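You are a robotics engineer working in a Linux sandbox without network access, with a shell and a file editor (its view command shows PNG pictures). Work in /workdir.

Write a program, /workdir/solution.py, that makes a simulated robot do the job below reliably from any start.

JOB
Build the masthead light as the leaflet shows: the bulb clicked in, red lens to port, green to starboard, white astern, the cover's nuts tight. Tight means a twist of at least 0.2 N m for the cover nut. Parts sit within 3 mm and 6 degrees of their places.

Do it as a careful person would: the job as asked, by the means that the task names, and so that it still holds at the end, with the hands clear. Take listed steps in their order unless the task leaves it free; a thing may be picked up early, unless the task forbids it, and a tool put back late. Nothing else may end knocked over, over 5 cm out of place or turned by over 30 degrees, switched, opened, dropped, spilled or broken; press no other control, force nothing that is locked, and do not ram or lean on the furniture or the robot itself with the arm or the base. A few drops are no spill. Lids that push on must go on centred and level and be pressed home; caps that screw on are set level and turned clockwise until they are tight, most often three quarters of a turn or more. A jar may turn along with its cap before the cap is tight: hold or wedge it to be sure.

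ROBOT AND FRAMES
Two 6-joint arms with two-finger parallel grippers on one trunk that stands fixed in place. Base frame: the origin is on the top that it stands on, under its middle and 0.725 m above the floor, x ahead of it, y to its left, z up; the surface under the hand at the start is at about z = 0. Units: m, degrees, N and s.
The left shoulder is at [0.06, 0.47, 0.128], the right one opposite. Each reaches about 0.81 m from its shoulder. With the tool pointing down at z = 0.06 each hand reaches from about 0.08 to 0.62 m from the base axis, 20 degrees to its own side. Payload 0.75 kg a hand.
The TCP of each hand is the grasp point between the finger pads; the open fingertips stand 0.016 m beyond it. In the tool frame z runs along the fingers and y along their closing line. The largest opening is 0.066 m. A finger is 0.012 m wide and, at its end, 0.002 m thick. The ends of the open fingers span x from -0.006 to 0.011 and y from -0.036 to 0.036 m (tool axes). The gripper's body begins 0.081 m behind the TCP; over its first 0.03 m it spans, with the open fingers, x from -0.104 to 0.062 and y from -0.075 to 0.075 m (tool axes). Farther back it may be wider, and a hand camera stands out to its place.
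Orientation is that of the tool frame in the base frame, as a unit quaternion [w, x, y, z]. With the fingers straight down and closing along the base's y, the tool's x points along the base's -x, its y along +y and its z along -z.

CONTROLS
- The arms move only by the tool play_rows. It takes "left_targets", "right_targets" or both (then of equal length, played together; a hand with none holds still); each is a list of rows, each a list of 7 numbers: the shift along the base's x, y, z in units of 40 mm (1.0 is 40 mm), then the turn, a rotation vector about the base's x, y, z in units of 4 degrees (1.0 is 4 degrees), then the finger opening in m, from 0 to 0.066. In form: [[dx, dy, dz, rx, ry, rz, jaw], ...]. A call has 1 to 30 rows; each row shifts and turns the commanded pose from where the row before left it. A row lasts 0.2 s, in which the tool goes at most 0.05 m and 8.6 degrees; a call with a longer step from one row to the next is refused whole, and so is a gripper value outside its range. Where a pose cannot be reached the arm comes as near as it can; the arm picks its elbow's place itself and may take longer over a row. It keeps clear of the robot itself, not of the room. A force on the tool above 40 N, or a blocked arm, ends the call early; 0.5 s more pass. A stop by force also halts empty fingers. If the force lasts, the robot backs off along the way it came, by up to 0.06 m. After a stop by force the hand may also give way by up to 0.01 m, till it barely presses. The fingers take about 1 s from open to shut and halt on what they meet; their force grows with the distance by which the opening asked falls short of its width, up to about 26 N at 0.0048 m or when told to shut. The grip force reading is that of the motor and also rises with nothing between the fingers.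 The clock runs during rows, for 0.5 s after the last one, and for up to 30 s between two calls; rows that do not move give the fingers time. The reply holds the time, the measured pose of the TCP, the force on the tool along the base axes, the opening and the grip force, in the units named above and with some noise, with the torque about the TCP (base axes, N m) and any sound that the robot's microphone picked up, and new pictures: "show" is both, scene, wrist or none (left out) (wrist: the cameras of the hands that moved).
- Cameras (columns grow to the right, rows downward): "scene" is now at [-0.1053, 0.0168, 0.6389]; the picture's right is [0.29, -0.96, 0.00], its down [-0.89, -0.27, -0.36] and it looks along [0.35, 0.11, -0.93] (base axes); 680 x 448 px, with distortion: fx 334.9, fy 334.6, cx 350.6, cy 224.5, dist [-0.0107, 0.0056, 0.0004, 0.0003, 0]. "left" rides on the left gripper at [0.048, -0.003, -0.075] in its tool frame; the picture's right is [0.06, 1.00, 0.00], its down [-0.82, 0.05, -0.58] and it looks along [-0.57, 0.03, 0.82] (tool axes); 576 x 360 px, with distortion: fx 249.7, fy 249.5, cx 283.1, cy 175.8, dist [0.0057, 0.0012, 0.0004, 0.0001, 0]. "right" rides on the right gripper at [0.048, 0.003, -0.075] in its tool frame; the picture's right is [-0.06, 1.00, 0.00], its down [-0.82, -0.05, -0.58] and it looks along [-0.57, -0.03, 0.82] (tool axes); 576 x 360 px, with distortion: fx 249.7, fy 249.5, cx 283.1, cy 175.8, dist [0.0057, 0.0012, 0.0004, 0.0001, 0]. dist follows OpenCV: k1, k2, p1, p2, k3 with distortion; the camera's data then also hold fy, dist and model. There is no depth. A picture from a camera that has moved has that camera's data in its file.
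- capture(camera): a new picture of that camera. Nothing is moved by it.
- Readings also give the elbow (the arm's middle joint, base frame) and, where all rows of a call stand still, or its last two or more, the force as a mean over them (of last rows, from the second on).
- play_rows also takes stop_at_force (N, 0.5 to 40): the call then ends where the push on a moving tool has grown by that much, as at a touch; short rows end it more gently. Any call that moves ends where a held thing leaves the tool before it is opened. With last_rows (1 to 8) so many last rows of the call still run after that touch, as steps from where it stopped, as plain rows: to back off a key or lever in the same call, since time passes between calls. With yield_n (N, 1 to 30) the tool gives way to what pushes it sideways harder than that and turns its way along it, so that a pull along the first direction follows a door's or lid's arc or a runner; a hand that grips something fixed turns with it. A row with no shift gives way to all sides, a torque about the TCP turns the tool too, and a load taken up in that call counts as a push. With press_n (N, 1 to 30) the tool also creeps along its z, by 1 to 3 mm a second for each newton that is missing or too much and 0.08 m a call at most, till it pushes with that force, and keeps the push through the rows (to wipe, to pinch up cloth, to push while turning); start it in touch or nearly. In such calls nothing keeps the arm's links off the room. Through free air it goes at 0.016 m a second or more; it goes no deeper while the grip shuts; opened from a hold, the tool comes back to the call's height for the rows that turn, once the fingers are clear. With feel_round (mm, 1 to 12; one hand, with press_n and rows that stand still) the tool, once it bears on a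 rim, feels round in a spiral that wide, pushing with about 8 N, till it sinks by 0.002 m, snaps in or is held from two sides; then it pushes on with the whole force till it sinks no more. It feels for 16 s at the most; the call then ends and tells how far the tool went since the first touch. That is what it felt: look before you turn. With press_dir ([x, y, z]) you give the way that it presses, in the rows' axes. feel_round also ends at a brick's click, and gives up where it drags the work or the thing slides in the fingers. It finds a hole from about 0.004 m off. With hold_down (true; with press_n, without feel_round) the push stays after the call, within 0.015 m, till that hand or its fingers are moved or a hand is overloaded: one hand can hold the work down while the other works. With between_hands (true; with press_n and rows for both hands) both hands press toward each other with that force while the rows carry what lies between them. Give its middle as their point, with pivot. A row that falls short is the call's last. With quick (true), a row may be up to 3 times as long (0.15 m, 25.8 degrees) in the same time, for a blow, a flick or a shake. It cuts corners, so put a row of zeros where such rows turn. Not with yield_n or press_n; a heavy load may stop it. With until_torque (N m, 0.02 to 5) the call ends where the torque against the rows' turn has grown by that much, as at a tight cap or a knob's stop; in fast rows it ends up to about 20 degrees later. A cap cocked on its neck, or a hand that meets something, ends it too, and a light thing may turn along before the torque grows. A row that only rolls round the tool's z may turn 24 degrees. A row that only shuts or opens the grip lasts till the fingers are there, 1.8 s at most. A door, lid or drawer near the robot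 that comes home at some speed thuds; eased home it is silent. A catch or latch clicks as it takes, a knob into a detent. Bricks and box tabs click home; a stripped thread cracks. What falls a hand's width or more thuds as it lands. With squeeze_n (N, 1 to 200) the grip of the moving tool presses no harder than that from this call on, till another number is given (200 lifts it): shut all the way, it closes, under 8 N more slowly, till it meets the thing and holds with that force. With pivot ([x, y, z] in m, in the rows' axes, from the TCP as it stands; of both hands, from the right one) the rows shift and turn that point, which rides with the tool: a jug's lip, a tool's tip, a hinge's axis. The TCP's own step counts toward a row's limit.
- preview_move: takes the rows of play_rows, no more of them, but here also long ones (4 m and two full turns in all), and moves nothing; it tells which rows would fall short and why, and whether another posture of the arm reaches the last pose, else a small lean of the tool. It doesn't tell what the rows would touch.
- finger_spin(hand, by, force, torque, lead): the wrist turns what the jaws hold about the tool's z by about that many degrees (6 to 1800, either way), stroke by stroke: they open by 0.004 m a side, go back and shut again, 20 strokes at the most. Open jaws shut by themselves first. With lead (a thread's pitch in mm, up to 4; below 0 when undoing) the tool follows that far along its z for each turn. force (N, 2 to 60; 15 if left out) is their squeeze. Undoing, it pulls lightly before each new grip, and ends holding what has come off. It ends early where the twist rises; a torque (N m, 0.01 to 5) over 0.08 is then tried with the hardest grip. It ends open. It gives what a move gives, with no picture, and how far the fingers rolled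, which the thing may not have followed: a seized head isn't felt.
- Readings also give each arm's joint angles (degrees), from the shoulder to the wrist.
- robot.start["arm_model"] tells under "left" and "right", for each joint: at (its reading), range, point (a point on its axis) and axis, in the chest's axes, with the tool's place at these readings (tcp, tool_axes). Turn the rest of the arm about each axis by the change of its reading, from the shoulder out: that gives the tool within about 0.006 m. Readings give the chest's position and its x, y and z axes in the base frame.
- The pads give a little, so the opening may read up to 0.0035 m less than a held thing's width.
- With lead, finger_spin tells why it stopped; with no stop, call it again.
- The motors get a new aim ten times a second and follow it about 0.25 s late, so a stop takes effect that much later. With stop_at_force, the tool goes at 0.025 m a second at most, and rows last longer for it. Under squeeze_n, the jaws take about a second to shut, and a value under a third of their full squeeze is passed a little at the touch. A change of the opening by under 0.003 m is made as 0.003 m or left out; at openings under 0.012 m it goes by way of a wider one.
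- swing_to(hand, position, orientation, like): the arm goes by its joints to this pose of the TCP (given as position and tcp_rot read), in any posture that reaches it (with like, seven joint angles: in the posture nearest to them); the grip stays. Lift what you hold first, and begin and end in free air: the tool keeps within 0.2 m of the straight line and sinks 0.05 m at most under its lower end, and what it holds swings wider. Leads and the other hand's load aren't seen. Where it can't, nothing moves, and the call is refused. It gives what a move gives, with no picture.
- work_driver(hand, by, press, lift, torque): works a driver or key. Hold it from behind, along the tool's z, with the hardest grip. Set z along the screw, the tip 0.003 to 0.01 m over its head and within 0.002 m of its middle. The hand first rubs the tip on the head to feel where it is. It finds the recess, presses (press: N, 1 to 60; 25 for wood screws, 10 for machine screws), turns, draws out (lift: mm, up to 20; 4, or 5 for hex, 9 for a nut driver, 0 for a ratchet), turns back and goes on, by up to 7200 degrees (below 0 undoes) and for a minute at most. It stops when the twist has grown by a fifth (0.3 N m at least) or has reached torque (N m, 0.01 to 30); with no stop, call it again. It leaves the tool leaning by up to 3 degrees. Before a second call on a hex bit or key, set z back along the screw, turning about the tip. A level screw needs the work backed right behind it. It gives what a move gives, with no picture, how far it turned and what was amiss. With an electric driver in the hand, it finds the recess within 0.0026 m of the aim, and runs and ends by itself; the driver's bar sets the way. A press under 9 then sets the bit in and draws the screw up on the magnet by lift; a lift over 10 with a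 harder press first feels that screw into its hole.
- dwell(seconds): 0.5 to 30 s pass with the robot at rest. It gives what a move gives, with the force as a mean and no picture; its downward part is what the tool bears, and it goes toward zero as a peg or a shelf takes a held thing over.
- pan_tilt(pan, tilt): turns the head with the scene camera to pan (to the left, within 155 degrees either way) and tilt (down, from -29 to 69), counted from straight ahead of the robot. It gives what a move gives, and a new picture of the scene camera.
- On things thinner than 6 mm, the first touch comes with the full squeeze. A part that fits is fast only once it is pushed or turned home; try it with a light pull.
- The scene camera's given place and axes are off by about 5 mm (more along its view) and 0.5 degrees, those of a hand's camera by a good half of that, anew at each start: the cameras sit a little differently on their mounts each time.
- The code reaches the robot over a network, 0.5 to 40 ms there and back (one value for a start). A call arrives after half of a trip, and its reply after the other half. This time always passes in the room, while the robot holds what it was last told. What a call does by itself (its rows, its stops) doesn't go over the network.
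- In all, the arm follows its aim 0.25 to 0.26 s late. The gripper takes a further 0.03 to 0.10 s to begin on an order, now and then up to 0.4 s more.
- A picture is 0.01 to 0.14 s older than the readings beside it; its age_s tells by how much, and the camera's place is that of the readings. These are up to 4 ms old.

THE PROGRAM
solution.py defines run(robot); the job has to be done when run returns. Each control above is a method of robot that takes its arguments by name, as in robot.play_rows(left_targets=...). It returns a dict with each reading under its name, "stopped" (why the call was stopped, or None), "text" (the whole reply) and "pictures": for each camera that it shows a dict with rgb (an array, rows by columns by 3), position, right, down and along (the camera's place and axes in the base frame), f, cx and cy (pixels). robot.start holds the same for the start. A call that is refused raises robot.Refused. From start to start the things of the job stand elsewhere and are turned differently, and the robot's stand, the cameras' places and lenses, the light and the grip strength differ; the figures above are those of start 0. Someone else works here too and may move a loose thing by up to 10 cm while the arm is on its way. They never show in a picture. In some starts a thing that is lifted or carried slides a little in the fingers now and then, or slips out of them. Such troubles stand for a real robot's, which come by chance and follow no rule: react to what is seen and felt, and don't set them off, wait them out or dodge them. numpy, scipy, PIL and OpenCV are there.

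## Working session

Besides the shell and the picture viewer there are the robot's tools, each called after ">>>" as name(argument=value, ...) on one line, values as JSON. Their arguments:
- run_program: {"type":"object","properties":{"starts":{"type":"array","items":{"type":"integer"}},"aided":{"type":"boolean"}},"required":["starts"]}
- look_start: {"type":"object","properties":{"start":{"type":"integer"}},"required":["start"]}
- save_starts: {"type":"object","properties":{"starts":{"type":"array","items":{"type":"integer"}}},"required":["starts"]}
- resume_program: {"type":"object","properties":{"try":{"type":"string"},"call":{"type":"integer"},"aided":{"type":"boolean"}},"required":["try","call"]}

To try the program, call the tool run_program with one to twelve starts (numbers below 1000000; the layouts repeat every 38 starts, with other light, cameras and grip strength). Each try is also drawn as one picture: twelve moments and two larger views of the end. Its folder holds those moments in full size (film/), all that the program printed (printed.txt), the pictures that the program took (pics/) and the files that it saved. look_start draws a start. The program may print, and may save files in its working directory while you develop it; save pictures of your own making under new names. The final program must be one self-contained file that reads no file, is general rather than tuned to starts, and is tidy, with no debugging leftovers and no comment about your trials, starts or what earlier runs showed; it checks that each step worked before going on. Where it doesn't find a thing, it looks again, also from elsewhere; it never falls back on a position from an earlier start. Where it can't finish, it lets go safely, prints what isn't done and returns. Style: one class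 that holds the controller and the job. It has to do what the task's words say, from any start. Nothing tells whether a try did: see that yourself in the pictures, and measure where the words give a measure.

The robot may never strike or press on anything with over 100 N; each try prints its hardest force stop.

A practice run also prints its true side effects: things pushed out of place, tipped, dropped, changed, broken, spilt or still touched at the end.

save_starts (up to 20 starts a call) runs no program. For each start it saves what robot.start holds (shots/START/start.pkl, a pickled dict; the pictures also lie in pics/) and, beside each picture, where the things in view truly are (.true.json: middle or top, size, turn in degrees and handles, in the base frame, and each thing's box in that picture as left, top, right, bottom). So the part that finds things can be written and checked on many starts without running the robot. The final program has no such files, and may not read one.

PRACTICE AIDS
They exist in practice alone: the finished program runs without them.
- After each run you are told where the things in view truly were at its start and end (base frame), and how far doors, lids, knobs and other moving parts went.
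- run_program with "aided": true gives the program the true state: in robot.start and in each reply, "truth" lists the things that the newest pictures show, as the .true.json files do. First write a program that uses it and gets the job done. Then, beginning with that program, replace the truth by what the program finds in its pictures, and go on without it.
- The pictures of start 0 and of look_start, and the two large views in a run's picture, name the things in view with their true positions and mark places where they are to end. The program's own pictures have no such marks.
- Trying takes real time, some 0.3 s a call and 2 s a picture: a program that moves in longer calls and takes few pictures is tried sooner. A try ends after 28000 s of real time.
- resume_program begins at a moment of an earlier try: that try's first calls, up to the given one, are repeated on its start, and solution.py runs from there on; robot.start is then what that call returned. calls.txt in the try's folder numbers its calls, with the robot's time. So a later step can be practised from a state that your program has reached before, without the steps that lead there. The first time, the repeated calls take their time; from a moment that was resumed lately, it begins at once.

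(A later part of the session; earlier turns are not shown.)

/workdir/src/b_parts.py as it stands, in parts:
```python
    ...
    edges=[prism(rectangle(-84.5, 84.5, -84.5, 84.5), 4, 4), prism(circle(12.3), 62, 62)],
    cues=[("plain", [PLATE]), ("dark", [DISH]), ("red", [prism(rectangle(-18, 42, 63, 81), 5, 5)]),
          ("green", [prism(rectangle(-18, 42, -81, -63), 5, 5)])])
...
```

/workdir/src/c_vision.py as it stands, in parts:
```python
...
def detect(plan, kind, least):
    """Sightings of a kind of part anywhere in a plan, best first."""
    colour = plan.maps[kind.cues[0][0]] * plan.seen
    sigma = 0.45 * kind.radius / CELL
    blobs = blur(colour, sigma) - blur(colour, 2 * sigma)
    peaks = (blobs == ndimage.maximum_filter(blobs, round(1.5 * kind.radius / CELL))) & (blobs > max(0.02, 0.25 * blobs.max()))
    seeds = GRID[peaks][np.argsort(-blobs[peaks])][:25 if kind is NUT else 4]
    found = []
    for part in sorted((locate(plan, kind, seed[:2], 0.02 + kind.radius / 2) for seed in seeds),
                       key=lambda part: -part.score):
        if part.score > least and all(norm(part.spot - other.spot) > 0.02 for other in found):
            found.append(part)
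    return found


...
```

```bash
            if not free:
                break
            self.set_jaw(arm, 0.0)
        self.note(self.robot.finger_spin(hand=arm.side, by=200, force=30, torque=0.3, lead=1.0))
        say('  spin', self.reply['text'].split('head pan')[1], (self.tool(arm)[:3, 3] - seat[:3, 3]) / MM, truth(Record(kind=NUT, pose=seat)))  #DBG
        arm.jaw = NUT.opening
        self.take_command(arm, 0.02)

    def fit_part(self, kind, seat):
        arm = self.arms[0]
        if kind.round:
            aligned = pointing_down(arm, seat[:3, 3], -STROKE if kind is NUT else 0) @ arm.load.held
            seat = shift(*seat[:3, 3]) @ about_z(np.arctan2(aligned[1, 0], aligned[0, 0]))
        if kind is BULB:
            self.press_home(arm, self.insert(arm, seat, 0.003, 0.006))
        elif kind is NUT:
            self.insert(arm, seat, 0.006, 0.0028)
            self.screw(arm, seat)
        else:
            self.insert(arm, seat, 0.0, 0.0035)
        self.release(arm, kind.width + 0.012)
        self.rise(arm, 0.16)
        self.set_jaw(arm, 0.05)
        where, support = self.measure([self.capture(arm)], kind, seat, doubts(2, 2), 5)
        say('seated support %.2f' % support, difference(where, seat) / UNIT, truth(Record(kind=kind, pose=where)))  #DBG
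        self.fitted.append(Record(kind=kind, pose=seat))

    def recover(self, arm):
        """After a mishap: empties the hand and lifts it clear."""
        if arm.load:
            self.release(arm, arm.load.kind.opening)
        self.rise(arm)

    def do_step(self, kind, seat):
        for _ in range(8):
            try:
                leg = self.pick(kind, seat)
                if leg.stop is None:
                    return self.fit_part(kind, seat)
                self.put_down(leg.arm, leg.stop)
            except RuntimeError as mishap:
                print(f"{kind.name}: {mishap}")
                say('MISHAP', mishap)  #DBG
                for arm in self.arms:
                    self.recover(arm)
        raise RuntimeError(f"the {kind.name} could not be fitted")

    def run(self):
        try:
            self.prepare()
            for kind, seat in STEPS:
                self.do_step(kind, seat)
            print("The masthead light is built.")
        except (RuntimeError, self.robot.Refused) as reason:
            print(f"Stopped: {reason}. Not done:", ", ".join(kind.name for kind, _ in STEPS[len(self.fitted):]))
        for arm in self.arms:
            self.park(arm)


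def run(robot):
    MastheadLight(robot).run()
E
python - <<'E'
# nudges in a chosen frame
s=open('/workdir/src/c_vision.py').read()
s=s.replace("def edge_gaps(picture, edges, where, span):","def edge_gaps(picture, edges, where, pivot, span):").replace("when the pose is nudged.","when the pose is nudged about a pivot.")
s=s.replace('''    ends = np.repeat(edges, counts, 0)''','''    ends = np.repeat(apply(where, edges), counts, 0)''').replace("apply(where, points + 0.01 * along)","points + 0.01 * along").replace("apply(where, points)","points").replace("apply(where @ nudge(step), points)","apply(pivot @ nudge(step) @ inv(pivot), points)")
s=s.replace("def fit(pictures, edges_from, where, doubt, span):","def fit(pictures, edges_from, where, pivot, doubt, span):").replace("nudge, span that of the gaps in pixels. Returns the pose and the share of\n    the edges","nudge in the pivot's axes, span that of the gaps in pixels. Returns the pose\n    and the share of the edges").replace("where @ nudge(scaled * doubt)","pivot @ nudge(scaled * doubt) @ inv(pivot) @ where").replace("now, reach)","now, pivot, reach)")
open('/workdir/src/c_vision.py','w').write(s)
s=open('/workdir/src/d_arm.py').read()
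s=s.replace("inv(arm.told_camera), doubts(3, 0.3), 16)","inv(arm.told_camera), np.eye(4), doubts(3, 0.3), 16)")
open('/workdir/src/d_arm.py','w').write(s)
s=open('/workdir/src/f_job.py').read()
s=s.replace("where, doubt, span","where, pivot, doubt, span").replace("result, doubt, span","result, pivot, doubt, span").replace("self.light.pose, doubts(3,","self.light.pose, self.light.pose, doubts(3,").replace("seen.pose, None, 5","seen.pose, shift(*seen.spot), doubts((3, 3, 0), (0, 0, 0 if part.kind.round and not seen.rest else 5)), 5").replace("(tool, doubts((1.5, 0.7, 1.5), (0.7, 2, 2)))","tool @ shift(z=0.008), doubts((1.5, 0.7, 1.5), (0.7, 2, 2))").replace("kind, seat, doubts(2, 2)","kind, seat, seat, doubts(2, 2)")
open('/workdir/src/f_job.py','w').write(s)
E
cat > dev/dbg.py <<'E'


# ---- development only
import pickle, time, traceback
np.set_printoptions(precision=2, suppress=True, linewidth=250)
UNIT = np.repeat([MM, DEG], 3)
D = Record(calls=0, reply={}, lines=[], fits=[], log=[], job=None, clock=0, truth=[])
def P(T):
    if T is None: return None
    return '(%.1f %.1f %.1f y%.1f t%.1f)' % (*T[:3, 3] / MM, np.arctan2(T[1, 0], T[0, 0]) / DEG, tilt(T) / DEG)
def say(*a):
    D.lines.append('%4d %5.0f ' % (D.calls, D.clock) + ' '.join(str(x) for x in a))
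    with open('trace.txt', 'a') as f: f.write(D.lines[-1] + '\n')
def truth(part):
    c = [t for t in D.truth if t['name'].endswith(part.kind.name)]
    if not c: return 'T none'
    t = min(c, key=lambda t: norm(np.array(t['centre']) - part.pose[:3, 3]))
    return 'T %s y%s t%s foot %s' % ([round(v * 1e3) for v in t['centre']], t['yaw'], t['tilt'], t['foot_top_z'][0])
def show(pictures, kind, where, result, pivot, doubt, span):
    D.fits.append(dict(call=D.calls, kind=kind.name, where=where, result=result, pivot=pivot, doubt=doubt, span=span, truth=D.truth,
                       pictures=[{k: (Record(camera=v.camera, side=v.side) if k == 'arm' else v) for k, v in vars(p).items() if k != 'image'} for p in pictures]))
class Spy:
    def __init__(self, robot): self.r = robot; self.start = robot.start; self.Refused = robot.Refused
    def __getattr__(self, name):
        def call(**kw):
            r = getattr(self.r, name)(**kw); D.calls += 1; D.clock = r.get('clock', D.clock); D.truth = r.get('truth', [])
            D.log.append((name, kw, {k: ({c: {a: b for a, b in p.items() if a != 'rgb'} for c, p in v.items()} if k == 'pictures' else v) for k, v in r.items()}))
            if r.get('heard'): say('HEARD', r['heard'])
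            if r.get('stopped') and 'until_torque' not in kw: say('STOPPED', r['stopped'][:150])
            return r
        return call
def run(robot):
    job = MastheadLight(Spy(robot))
    try: job.run()
    except Exception: print(traceback.format_exc()[-1500:])
    finally:
        say('cpu', time.process_time())
        pickle.dump(dict(start=robot.start, log=D.log, fits=D.fits, light=job.light and job.light.pose, head=job.head,
                         arms=[{k: v for k, v in vars(a).items() if k != 'load'} for a in job.arms]), open('dbg.pkl', 'wb'))
E
sed -i 's/        print(counts, sum(map(len, pairs.values())), .median %.2f. % arm.dbg\[2\])/        say("cal", arm.side, counts, "median %.2f" % arm.dbg[2], "\\n   ", arm.dbg[0][:18] \/ np.r_[[DEG] * 6, UNIT, UNIT], "\\n   ", arm.dbg[1][:18] \/ np.r_[[DEG] * 6, UNIT, UNIT])/' src/d_arm.py
cat > tools/build.sh <<'E'
#!/bin/bash
cd /workdir
if [ "$1" = final ]; then cat src/*.py | grep -v '#DBG' > solution.py; else cat src/*.py dev/dbg.py > solution.py; fi
python -m py_compile solution.py && wc -l solution.py
E
chmod +x tools/build.sh; tools/build.sh
cat > tools/t_plan.py <<'E'
import sys,json,pickle,time,os;sys.path.insert(0,'/workdir');sys.path.insert(0,'/workdir/tools')
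import solution as S;from solution import *
S.say=lambda *a:None
ims=[]
for s in map(int,sys.argv[1:]):
    st=pickle.load(open(f'shots/{s}/start.pkl','rb'));tr=json.load(open(f'shots/{s}/pics/000_scene.true.json'))['things']
    j=MastheadLight(Record(start=st,capture=lambda camera:st));t0=time.time();p=j.capture();j.light=detect(make_plan(p),LIGHT,.4)[0];j.take_stock(p);o='%d %.1fs'%(s,time.time()-t0);t0=time.time()
    H=with_parts(j.fixtures,[j.light]+j.loose);ims.append(cv2.applyColorMap((np.sqrt(H.clip(0,.3)/.3)*255).astype(np.uint8),cv2.COLORMAP_TURBO).transpose(1,0,2)[::-1,::-1].copy())
    for k,seat in STEPS:
        F=[f for f in j.loose if f.kind is k];o+=' |'+k.name[0]
        if not F:o+=' MISS';continue
        f=F[0];d=min([norm(f.spot-t['centre'][:2]) for t in tr if t['name'].endswith(k.name)]+[1]);leg=j.plan(f,j.light.pose@seat)
        o+=' %.2f%s%s %s%.1f'%(f.score,'L'*f.rest,' FALSE%s'%(f.spot*100).round() if d>.04 else '',leg.arm.side[0],leg.cost)
        l=180-tilt(f.pose@leg.grasp)/DEG
        if l>1:o+='/%.0f'%l
        j.loose=[x for x in j.loose if x is not f];j.fitted.append(Record(kind=k,pose=j.light.pose@seat))
    print(o,'%.1fs'%(time.time()-t0))
from mont import mont
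mont(ims[:6],'view/m.png',3,1)
E
(python tools/t_plan.py $(seq 0 19) > /tmp/a 2>&1 &  python tools/t_plan.py $(seq 20 39) > /tmp/b 2>&1; wait; cat /tmp/a /tmp/b)
```

```text
1161 solution.py
0 3.1s |b 0.73 l0.0 |r 0.86 l0.2 |g 0.85 l0.1 |w 0.68 l0.3 |c 0.87 r2.1 |n 0.86 r2.0 |n 0.86 r2.0 |n 0.82 l0.2 1.4s
1 3.2s |b 0.63 l0.2 |r 0.87 l0.1 |g 0.76 l0.1 |w 0.68 l0.1 |c 0.88 r2.1 |n 0.88 l0.0 |n 0.85 l0.0 |n 0.82 l0.0 0.9s
2 2.8s |b 0.58 l0.0 |r 0.86 l0.1 |g 0.81 l0.0 |w 0.73 l0.1 |c 0.89 r2.1 |n 0.89 r2.0 |n 0.86 l0.0 |n 0.72 r3.5/10 1.6s
Traceback (most recent call last):
  File "/workdir/tools/t_plan.py", line 7, in <module>
    j=MastheadLight(Record(start=st,capture=lambda camera:st));t0=time.time();p=j.capture();j.light=detect(make_plan(p),LIGHT,.4)[0];j.take_stock(p);o='%d %.1fs'%(s,time.time()-t0);t0=time.time()
                                                                                                    ~~~~~~~~~~~~~~~~~~~~~~~~~~~~~^^^
IndexError: list index out of range
20 3.3s |b 0.76 l0.0 |r 0.86 l0.1 |g 0.83 l0.1 |w 0.74 l0.1 |c 0.87 r2.1 |n 0.90 l2.9/20 |n 0.87 l0.0 |n 0.86 l0.4 1.3s
Traceback (most recent call last):
  File "/workdir/tools/t_plan.py", line 7, in <module>
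    j=MastheadLight(Record(start=st,capture=lambda camera:st));t0=time.time();p=j.capture();j.light=detect(make_plan(p),LIGHT,.4)[0];j.take_stock(p);o='%d %.1fs'%(s,time.time()-t0);t0=time.time()
                                                                                                    ~~~~~~~~~~~~~~~~~~~~~~~~~~~~~^^^
IndexError: list index out of range
```

```bash
cd /workdir && sed -i 's/cues=\[("plain", \[PLATE\]), ("dark", \[DISH\]),/cues=[("dark", [DISH]), ("plain", [PLATE]),/' src/b_parts.py && sed -i 's/\[:25 if kind is NUT else 4\]/[:25 if kind is NUT else 12 if kind.radius > 0.05 else 4]/' src/c_vision.py && tools/build.sh; wc -l src/*
(python tools/t_plan.py $(seq 0 19) > /tmp/a 2>&1 &  python tools/t_plan.py $(seq 20 39) > /tmp/b 2>&1; wait; cat /tmp/a /tmp/b)
```

```text
1161 solution.py
   88 src/a_base.py
   89 src/b_parts.py
  216 src/c_vision.py
  169 src/d_arm.py
   98 src/e_plan.py
  462 src/f_job.py
 1122 total
0 6.9s |b 0.73 l0.0 |r 0.86 l0.2 |g 0.85 l0.1 |w 0.68 l0.3 |c 0.87 r2.1 |n 0.86 r2.0 |n 0.86 r2.0 |n 0.82 l0.2 1.4s
1 7.7s |b 0.63 l0.2 |r 0.87 l0.1 |g 0.76 l0.1 |w 0.68 l0.1 |c 0.88 r2.1 |n 0.88 l0.0 |n 0.85 l0.0 |n 0.82 l0.0 1.0s
2 6.9s |b 0.58 l0.0 |r 0.86 l0.1 |g 0.81 l0.0 |w 0.73 l0.1 |c 0.89 r2.1 |n 0.89 r2.0 |n 0.86 l0.0 |n 0.72 r3.5/10 1.7s
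3 7.2s |b 0.76 l0.0 |r 0.84 l0.1 |g 0.77 l2.2 |w 0.62 l0.1 |c 0.92 r2.1 |n 0.87 r2.0 |n 0.86 l0.2 |n 0.85 l0.2 1.3s
4 6.1s |b 0.78 l0.0 |r 0.87 l0.1 |g 0.85 l0.1 |w 0.73 l0.1 |c 0.92 r2.1 |n 0.87 l0.0 |n 0.83 r2.0 |n 0.83 l0.0 1.2s
5 6.3s |b 0.71 l0.0 |r 0.87 l0.1 |g 0.81 l1.0 |w 0.73 l0.1 |c 0.92 l0.1 |n 0.86 l0.0 |n 0.84 r2.0 |n 0.80 r2.2 1.0s
6 5.6s |b MISS |r 0.87 l0.1 |g 0.83 l0.1 |w 0.71 l0.1 |c 0.88 r2.1 |n 0.81 r2.0 |n 0.80 r2.0 |n 0.79 r2.0 2.2s
7 6.8s |b 0.72 l0.0 |r 0.85 l0.3 |g 0.76 l2.2 |w 0.68 l0.1 |c 0.91 r2.1 |n 0.87 l0.0 |n 0.73 l3.3/10 |n 0.70 r2.2 1.9s
8 6.2s |b 0.72 l0.0 |r 0.83 l0.1 |g 0.84 l0.1 |w MISS |c 0.91 r2.1 |n 0.84 l0.0 |n 0.79 r2.0 |n 0.75 l0.3 1.0s
9 5.8s |b 0.77L l3.9/30 |r 0.85 l0.1 |g 0.81 l0.1 |w 0.69 l0.1 |c 0.92 r2.1 |n 0.88 l0.0 |n 0.88 l0.0 |n 0.86 l0.0 1.2s
10 6.6s |b 0.79 l0.0 |r 0.87 l0.1 |g 0.84 l0.1 |w 0.77 l0.1 |c 0.93 r2.1 |n 0.90 r2.2 |n 0.84 r2.0 |n 0.84 r2.0 1.8s
11 5.7s |b 0.68 l0.0 |r 0.85 l0.1 |g 0.79 l0.1 |w 0.65 l0.3 |c 0.91 r2.1 |n 0.88 l0.0 |n 0.83 r2.3 |n 0.79 l1.0 1.1s
12 5.9s |b 0.76 l0.0 |r 0.87 l0.1 |g 0.85 l0.1 |w 0.73 l0.3 |c 0.90 r2.1 |n 0.92 l0.7 |n 0.90 r2.0 |n 0.89 l0.1 1.1s
13 6.4s |b 0.81 l0.0 |r 0.84 l0.1 |g 0.83 l0.1 |w 0.76 l0.1 |c 0.91 r2.2 |n 0.86 r2.0 |n 0.85 l0.1 |n 0.80 l0.5 1.1s
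14 7.0s |b 0.63L linf/180 |r 0.85 l0.1 |g 0.80 l0.1 |w 0.70 l0.1 |c 0.89 r2.2 |n 0.87 r2.0 |n 0.84 r2.0 |n 0.83 l0.3 2.2s
15 6.5s |b 0.74 l0.0 |r 0.87 l0.1 |g 0.78 l2.2 |w 0.70 l0.1 |c 0.90 l0.2 |n 0.90 r2.0 |n 0.89 r2.3 |n 0.85 r2.0 1.8s
16 7.5s |b 0.77 l0.0 |r 0.87 l0.1 |g 0.82 l0.1 |w 0.76 l0.1 |c 0.88 r2.2 |n 0.87 l0.0 |n 0.86 r2.1 |n 0.78 r2.0 2.6s
17 9.1s |b 0.62 l0.0 |r 0.86 l0.1 |g 0.83 l0.1 |w 0.71 l0.3 |c 0.89 r2.1 |n 0.79 l0.0 |n 0.76 r2.2 |n 0.68 linf/40 1.3s
18 6.5s |b 0.79 l0.0 |r 0.87 l0.1 |g 0.83 l0.9 |w 0.69 l0.1 |c 0.90 r2.2 |n 0.89 l0.0 |n 0.87 l0.0 |n 0.79 r2.0 1.1s
19 6.6s |b 0.77 l0.0 |r 0.85 l3.6/30 |g 0.80 l0.1 |w 0.76 l0.1 |c 0.91 l0.2 |n 0.91 l0.0 |n 0.89 l0.0 |n 0.84 l3.7/20 1.1s
20 9.3s |b 0.76 l0.0 |r 0.86 l0.1 |g 0.83 l0.1 |w 0.74 l0.1 |c 0.87 r2.1 |n 0.90 l2.9/20 |n 0.87 l0.0 |n 0.86 l0.4 1.5s
21 5.8s |b 0.68 l0.2 |r 0.86 l0.3 |g 0.82 l2.2 |w 0.65 l0.3 |c 0.90 r2.1 |n 0.87 l0.0 |n 0.80 l0.0 |n 0.64 l0.0 1.2s
22 7.3s |b 0.76 l0.2 |r 0.85 l0.1 |g 0.83 l0.1 |w 0.75 l0.1 |c 0.88 l0.4 |n 0.88 l0.2 |n 0.87 l0.0 |n 0.87 l0.0 0.6s
23 7.0s |b 0.76 l0.0 |r 0.84 l0.1 |g 0.78 l0.0 |w 0.76 l0.3 |c 0.88 r2.1 |n 0.86 r2.0 |n 0.85 r2.2 |n 0.85 r2.7/10 2.1s
24 7.3s |b 0.69 l0.0 |r 0.86 l0.3 |g 0.84 l0.1 |w 0.69 l0.2 |c 0.91 r2.8 |n 0.91 r2.0 |n 0.87 l0.2 |n 0.85 l0.0 1.4s
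25 7.7s |b 0.70 l0.0 |r 0.87 l0.1 |g 0.83 l0.1 |w MISS |c 0.89 r2.1 |n 0.90 l0.1 |n 0.85 l0.0 |n 0.82 l0.0 0.9s
26 7.4s |b 0.73 l0.0 |r 0.84 l0.1 |g 0.85 l0.1 |w 0.70 l0.1 |c 0.90 r2.2 |n 0.87 r2.0 |n 0.87 l0.0 |n 0.85 l0.0 1.4s
27 7.8s |b 0.74 l0.0 |r 0.88 l0.3 |g 0.82 l2.2 |w 0.73 l0.1 |c 0.91 r2.2 |n 0.90 r2.0 |n 0.84 r2.3 |n 0.82 r2.2 2.3s
28 7.4s |b 0.75 l0.1 |r 0.87 l0.1 |g 0.83 l0.2 |w 0.74 l0.1 |c 0.92 r2.2 |n 0.86 l0.2 |n 0.77 r2.0 |n MISS 1.3s
29 7.0s |b 0.71 l0.0 |r 0.85 l0.1 |g 0.82 l0.1 |w 0.73 l0.1 |c 0.92 l0.1 |n 0.89 r2.0 |n 0.87 r2.0 |n 0.84 r2.0 1.7s
30 7.7s |b 0.72 l0.0 |r 0.86 l0.1 |g 0.79 l0.1 |w MISS |c 0.90 r2.2 |n 0.86 l0.0 |n 0.84 r2.0 |n 0.82 l0.0 1.3s
31 6.9s |b 0.76 l0.0 |r 0.86 l0.1 |g 0.82 l0.0 |w 0.73 l0.1 |c 0.90 r2.1 |n 0.87 r2.0 |n 0.79 l0.0 |n 0.78 l0.0 1.3s
32 6.7s |b 0.64 l0.0 |r 0.87 l0.1 |g 0.76 l0.1 |w 0.70 l0.3 |c 0.89 r2.1 |n 0.86 l0.0 |n 0.85 l0.9 |n 0.84 r2.0 1.2s
33 6.3s |b 0.73 l0.0 |r 0.84 l0.1 |g 0.78 l0.1 |w MISS |c 0.92 r2.2 |n 0.91 l0.0 |n 0.90 r2.6/10 |n 0.76 l0.0 1.0s
34 6.7s |b 0.60L linf/180 |r 0.87 l0.1 |g 0.80 l0.1 |w 0.54 l0.1 |c 0.90 l0.1 |n 0.87 r2.9 |n 0.82 r2.0 |n 0.82 r2.0 1.8s
35 6.1s |b 0.72 l0.2 |r 0.87 l0.1 |g 0.84 l0.1 |w 0.64 l0.1 |c 0.89 r2.5 |n 0.89 l0.0 |n 0.86 l0.0 |n 0.77 r2.0 1.2s
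36 6.8s |b 0.79L l6.2 |r 0.84 l0.1 |g 0.79 l0.1 |w 0.72 l0.1 |c 0.87 r2.1 |n 0.88 r2.0 |n 0.76 r3.1 |n 0.65 linf/40 2.6s
37 7.0s |b 0.74 l0.0 |r 0.87 l2.8 |g 0.79 l0.1 |w MISS |c 0.91 l0.1 |n 0.82 r2.0 |n 0.77 r3.5/10 |n 0.69 l0.0 1.3s
38 7.0s |b 0.75 l0.0 |r 0.85 l0.2 |g 0.85 l0.1 |w 0.75 l1.0 |c 0.86 r2.1 |n 0.86 r2.0 |n 0.85 r2.0 |n 0.85 l0.2 2.0s
39 8.2s |b 0.70 l0.2 |r 0.87 l0.1 |g 0.78 l0.1 |w 0.74 l0.1 |c 0.91 r2.1 |n 0.89 l0.0 |n 0.89 l0.0 |n 0.87 l0.0 1.1s
```

```bash
cd /workdir; ls; wc -l src/* dev/* ; cat tools/build.sh; cat src/a_base.py src/b_parts.py
```

```text
__pycache__
dev
pics
runs
shots
solution.py
src
start0
tools
view
   88 src/a_base.py
   89 src/b_parts.py
  216 src/c_vision.py
  169 src/d_arm.py
   98 src/e_plan.py
  462 src/f_job.py
   61 dev/ba.py
   18 dev/cam.py
   99 dev/core1.py
   39 dev/dbg.py
   41 dev/fitk.py
   37 dev/geo.py
   51 dev/kba.py
   36 dev/kin.py
   26 dev/lib0.py
   23 dev/lib1.py
 1553 total
#!/bin/bash
cd /workdir
if [ "$1" = final ]; then cat src/*.py | grep -v '#DBG' > solution.py; else cat src/*.py dev/dbg.py > solution.py; fi
python -m py_compile solution.py && wc -l solution.py
"""Builds the masthead light: bulb, red, green and white lens, cover, three nuts.

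The scene camera finds the parts. Each arm calibrates itself on the table's
texture and measures a part with its hand camera before and after gripping it.
The arm nearer to the light builds; parts that it cannot take upright are first
moved to a free spot. Lengths are in metres and angles in radians; poses are
4 x 4 matrices.
"""
from itertools import combinations
from types import SimpleNamespace as Record

import cv2
import numpy as np
from numpy.linalg import inv, norm
from scipy import ndimage
from scipy.spatial.transform import Rotation

MM = 0.001
DEG = np.pi / 180
UP = np.array([0.0, 0.0, 1.0])


# ------------------------------------------------------------------ geometry

def pose(turn=(0, 0, 0), place=(0, 0, 0)):
    """Pose from a rotation vector and a position."""
    matrix = np.eye(4)
    matrix[:3, :3] = cv2.Rodrigues(np.array(turn, float))[0]
    matrix[:3, 3] = place
    return matrix


def about_y(angle):
    return pose((0, angle, 0))


def about_z(angle):
    return pose((0, 0, angle))


def shift(x=0.0, y=0.0, z=0.0):
    return pose(place=(x, y, z))


def nudge(step):
    """Pose from six numbers: a shift, then a rotation vector."""
    return pose(step[3:], step[:3])


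def difference(goal, start):
    """Shift and rotation vector, in the outer axes, from one pose to another."""
    turn = Rotation.from_matrix(goal[:3, :3] @ start[:3, :3].T).as_rotvec()
    return np.r_[goal[:3, 3] - start[:3, 3], turn]


def apply(matrix, points):
    return points @ matrix[:3, :3].T + matrix[:3, 3]


def tilt(matrix):
    """Angle between a pose's z axis and the vertical."""
    return np.arccos(np.clip(matrix[..., 2, 2], -1, 1))


def ramp(values, zero, one):
    return np.clip((values - zero) / (one - zero), 0, 1)


def around(count):
    return np.arange(count) * 2 * np.pi / count


def arc(radius, angles):
    return radius * np.c_[np.cos(angles), np.sin(angles)]


def circle(radius, centre=(0, 0)):
    return arc(radius, around(24 + int(radius))) + centre


def rectangle(x0, x1, y0, y1):
    return np.array([(x0, y0), (x1, y0), (x1, y1), (x0, y1)])


def prism(outline, low, high):
    """Lower and upper rim of an upright solid; outline anticlockwise, in mm."""
    return np.array([[(x, y, z) for x, y in outline] for z in (low, high)]) * MM


# --------------------------------------------------------------------- parts
# Each kind of part has its origin under its middle, z up as it is fitted.
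#   solids   convex pieces of its body
#   cues     colours in which solids stand out from what is around them
#   edges    solids whose edges are fitted to close pictures
#   rests    poses in which it can lie on the table, upright first
#   grasps   poses of the tool on it; with the final ones it can be fitted
#   width    what the fingers read on it; opening: how wide they come and go
#   entry    height over its seat from which it must go straight down

PAD_X = 0.0022


def grasps(yaws, leans, tips, place=np.eye(4), pad=0.0):
    """Tool poses with the pads over a place and the fingertips at a height in mm."""
    return [place @ about_z(yaw) @ shift(z=(tips + 7 * abs(np.cos(lean)) + 6 * abs(np.sin(lean))) * MM)
            @ about_y(np.pi - lean) @ shift(-pad, 0, -0.009)
            for yaw in yaws for lean in np.array(leans) * DEG]


def part_kind(**fields):
    kind = Record(**fields)
    kind.grasps = np.array(kind.grasps)
    kind.final = (kind.grasps[:, 2, 2] < -0.999) & (norm(kind.grasps[:, :2, 3], axis=1) < 0.005)
    return kind


def lens(colour, half_angle):
    angles = np.linspace(-half_angle, half_angle, 13) * DEG
    outer, inner = (arc(radius, angles) - (RING, 0) for radius in (RING + 2, RING - 2))
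    wall, brim = ([prism([outer[i], outer[i + 2], inner[i + 2], inner[i]], low, 50) for i in range(0, 12, 2)]
                  for low in (0, 42))
    places = [shift(-RING * MM) @ about_z(angle * DEG) @ shift(RING * MM) for angle in (0, -28, 28)]
    return part_kind(
        name=colour + " lens", radius=0.04, round=False, width=0.0035, opening=0.028, entry=0.011,
        solids=wall, edges=[prism(np.r_[outer, inner[::-1]], 0, 50)], rests=[np.eye(4)],
        cues=[("white", brim), ("plain", wall)] if colour == "white" else [(colour, wall)],
        grasps=sum((grasps(around(2), range(-40, 41, 10), 28, place, PAD_X) for place in places), []))


RING = 42.5
POSTS = arc(RING, np.array([0, -112.5, 112.5]) * DEG)
PLATE = prism(rectangle(-85, 85, -85, 85), 0, 5)
DISH = prism(circle(57), 37.5, 58)
LIGHT = Record(
    name="light", radius=0.085, round=False, rests=[np.eye(4)],
    solids=[PLATE, DISH] + [prism(circle(4, post), 58, 116) for post in POSTS],
    edges=[prism(rectangle(-84.5, 84.5, -84.5, 84.5), 4, 4), prism(circle(12.3), 62, 62)],
    cues=[("dark", [DISH]), ("plain", [PLATE]), ("red", [prism(rectangle(-18, 42, 63, 81), 5, 5)]),
          ("green", [prism(rectangle(-18, 42, -81, -63), 5, 5)])])

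BULB_BODY = prism(circle(10), 16, 43.5)
BULB_FOOT = prism(circle(7.5), 0, 16)
BULB = part_kind(
    name="bulb", radius=0.016, round=True, width=0.0195, opening=0.038, entry=0.015,
    solids=[BULB_BODY, BULB_FOOT], edges=[BULB_BODY],
    rests=[np.eye(4), shift(-0.028, 0, 0.0103) @ about_y(90 * DEG)],
    cues=[("white", [BULB_BODY]), ("plain", [BULB_BODY, BULB_FOOT]), ("yellow", [BULB_BODY])],
    grasps=grasps(around(18), range(-90, 91, 15), 24))

COVER_DISC = prism(circle(56.6), 0, 6)
ARROW = prism([(15, -8.5), (32, 0), (15, 8.5)], 6.1, 6.1)
COVER = part_kind(
    name="cover", radius=0.057, round=False, width=0.023, opening=0.046, entry=0.019,
    solids=[COVER_DISC, prism(circle(12), 6, 19)], rests=[np.eye(4)],
    edges=[COVER_DISC, ARROW] + [prism(circle(3.9, post), 6, 6) for post in POSTS],
    cues=[("plain", [COVER_DISC]), ("dark", [COVER_DISC]), ("bright", [ARROW])],
    grasps=grasps(around(18), range(-40, 41, 10), 8.5))
COVER.final &= COVER.grasps[:, 0, 0] > 0.7  # the hand camera must see the arrow

NUT_HEAD = prism(circle(12.1), 12, 22.5)
NUT_NECK = prism(circle(6.5), 0, 12)
NUT_HOLE = prism(circle(3.3), 22.7, 22.7)
NUT = part_kind(
    name="nut", radius=0.014, round=True, width=0.0235, opening=0.038, entry=0.013,
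    solids=[NUT_HEAD, NUT_NECK], edges=[NUT_HEAD, NUT_HOLE], rests=[np.eye(4)],
    cues=[("plain", [prism(circle(12), 20, 23)]), ("dark", [NUT_HOLE])],
    grasps=grasps(around(18), range(-40, 41, 10), 7))

RED, GREEN, WHITE = lens("red", 48.8), lens("green", 48.8), lens("white", 60)

# The leaflet's steps: each part with its seat on the light, whose x points to the bow.
STEPS = ([(BULB, shift(z=0.05))]
         + [(kind, about_z(bearing * DEG) @ shift(RING * MM, 0, 0.05))
            for kind, bearing in ((RED, 56.25), (GREEN, -56.25), (WHITE, 180))]
         + [(COVER, shift(z=0.1))]
         + [(NUT, shift(*post * MM, 0.106)) for post in POSTS])
```

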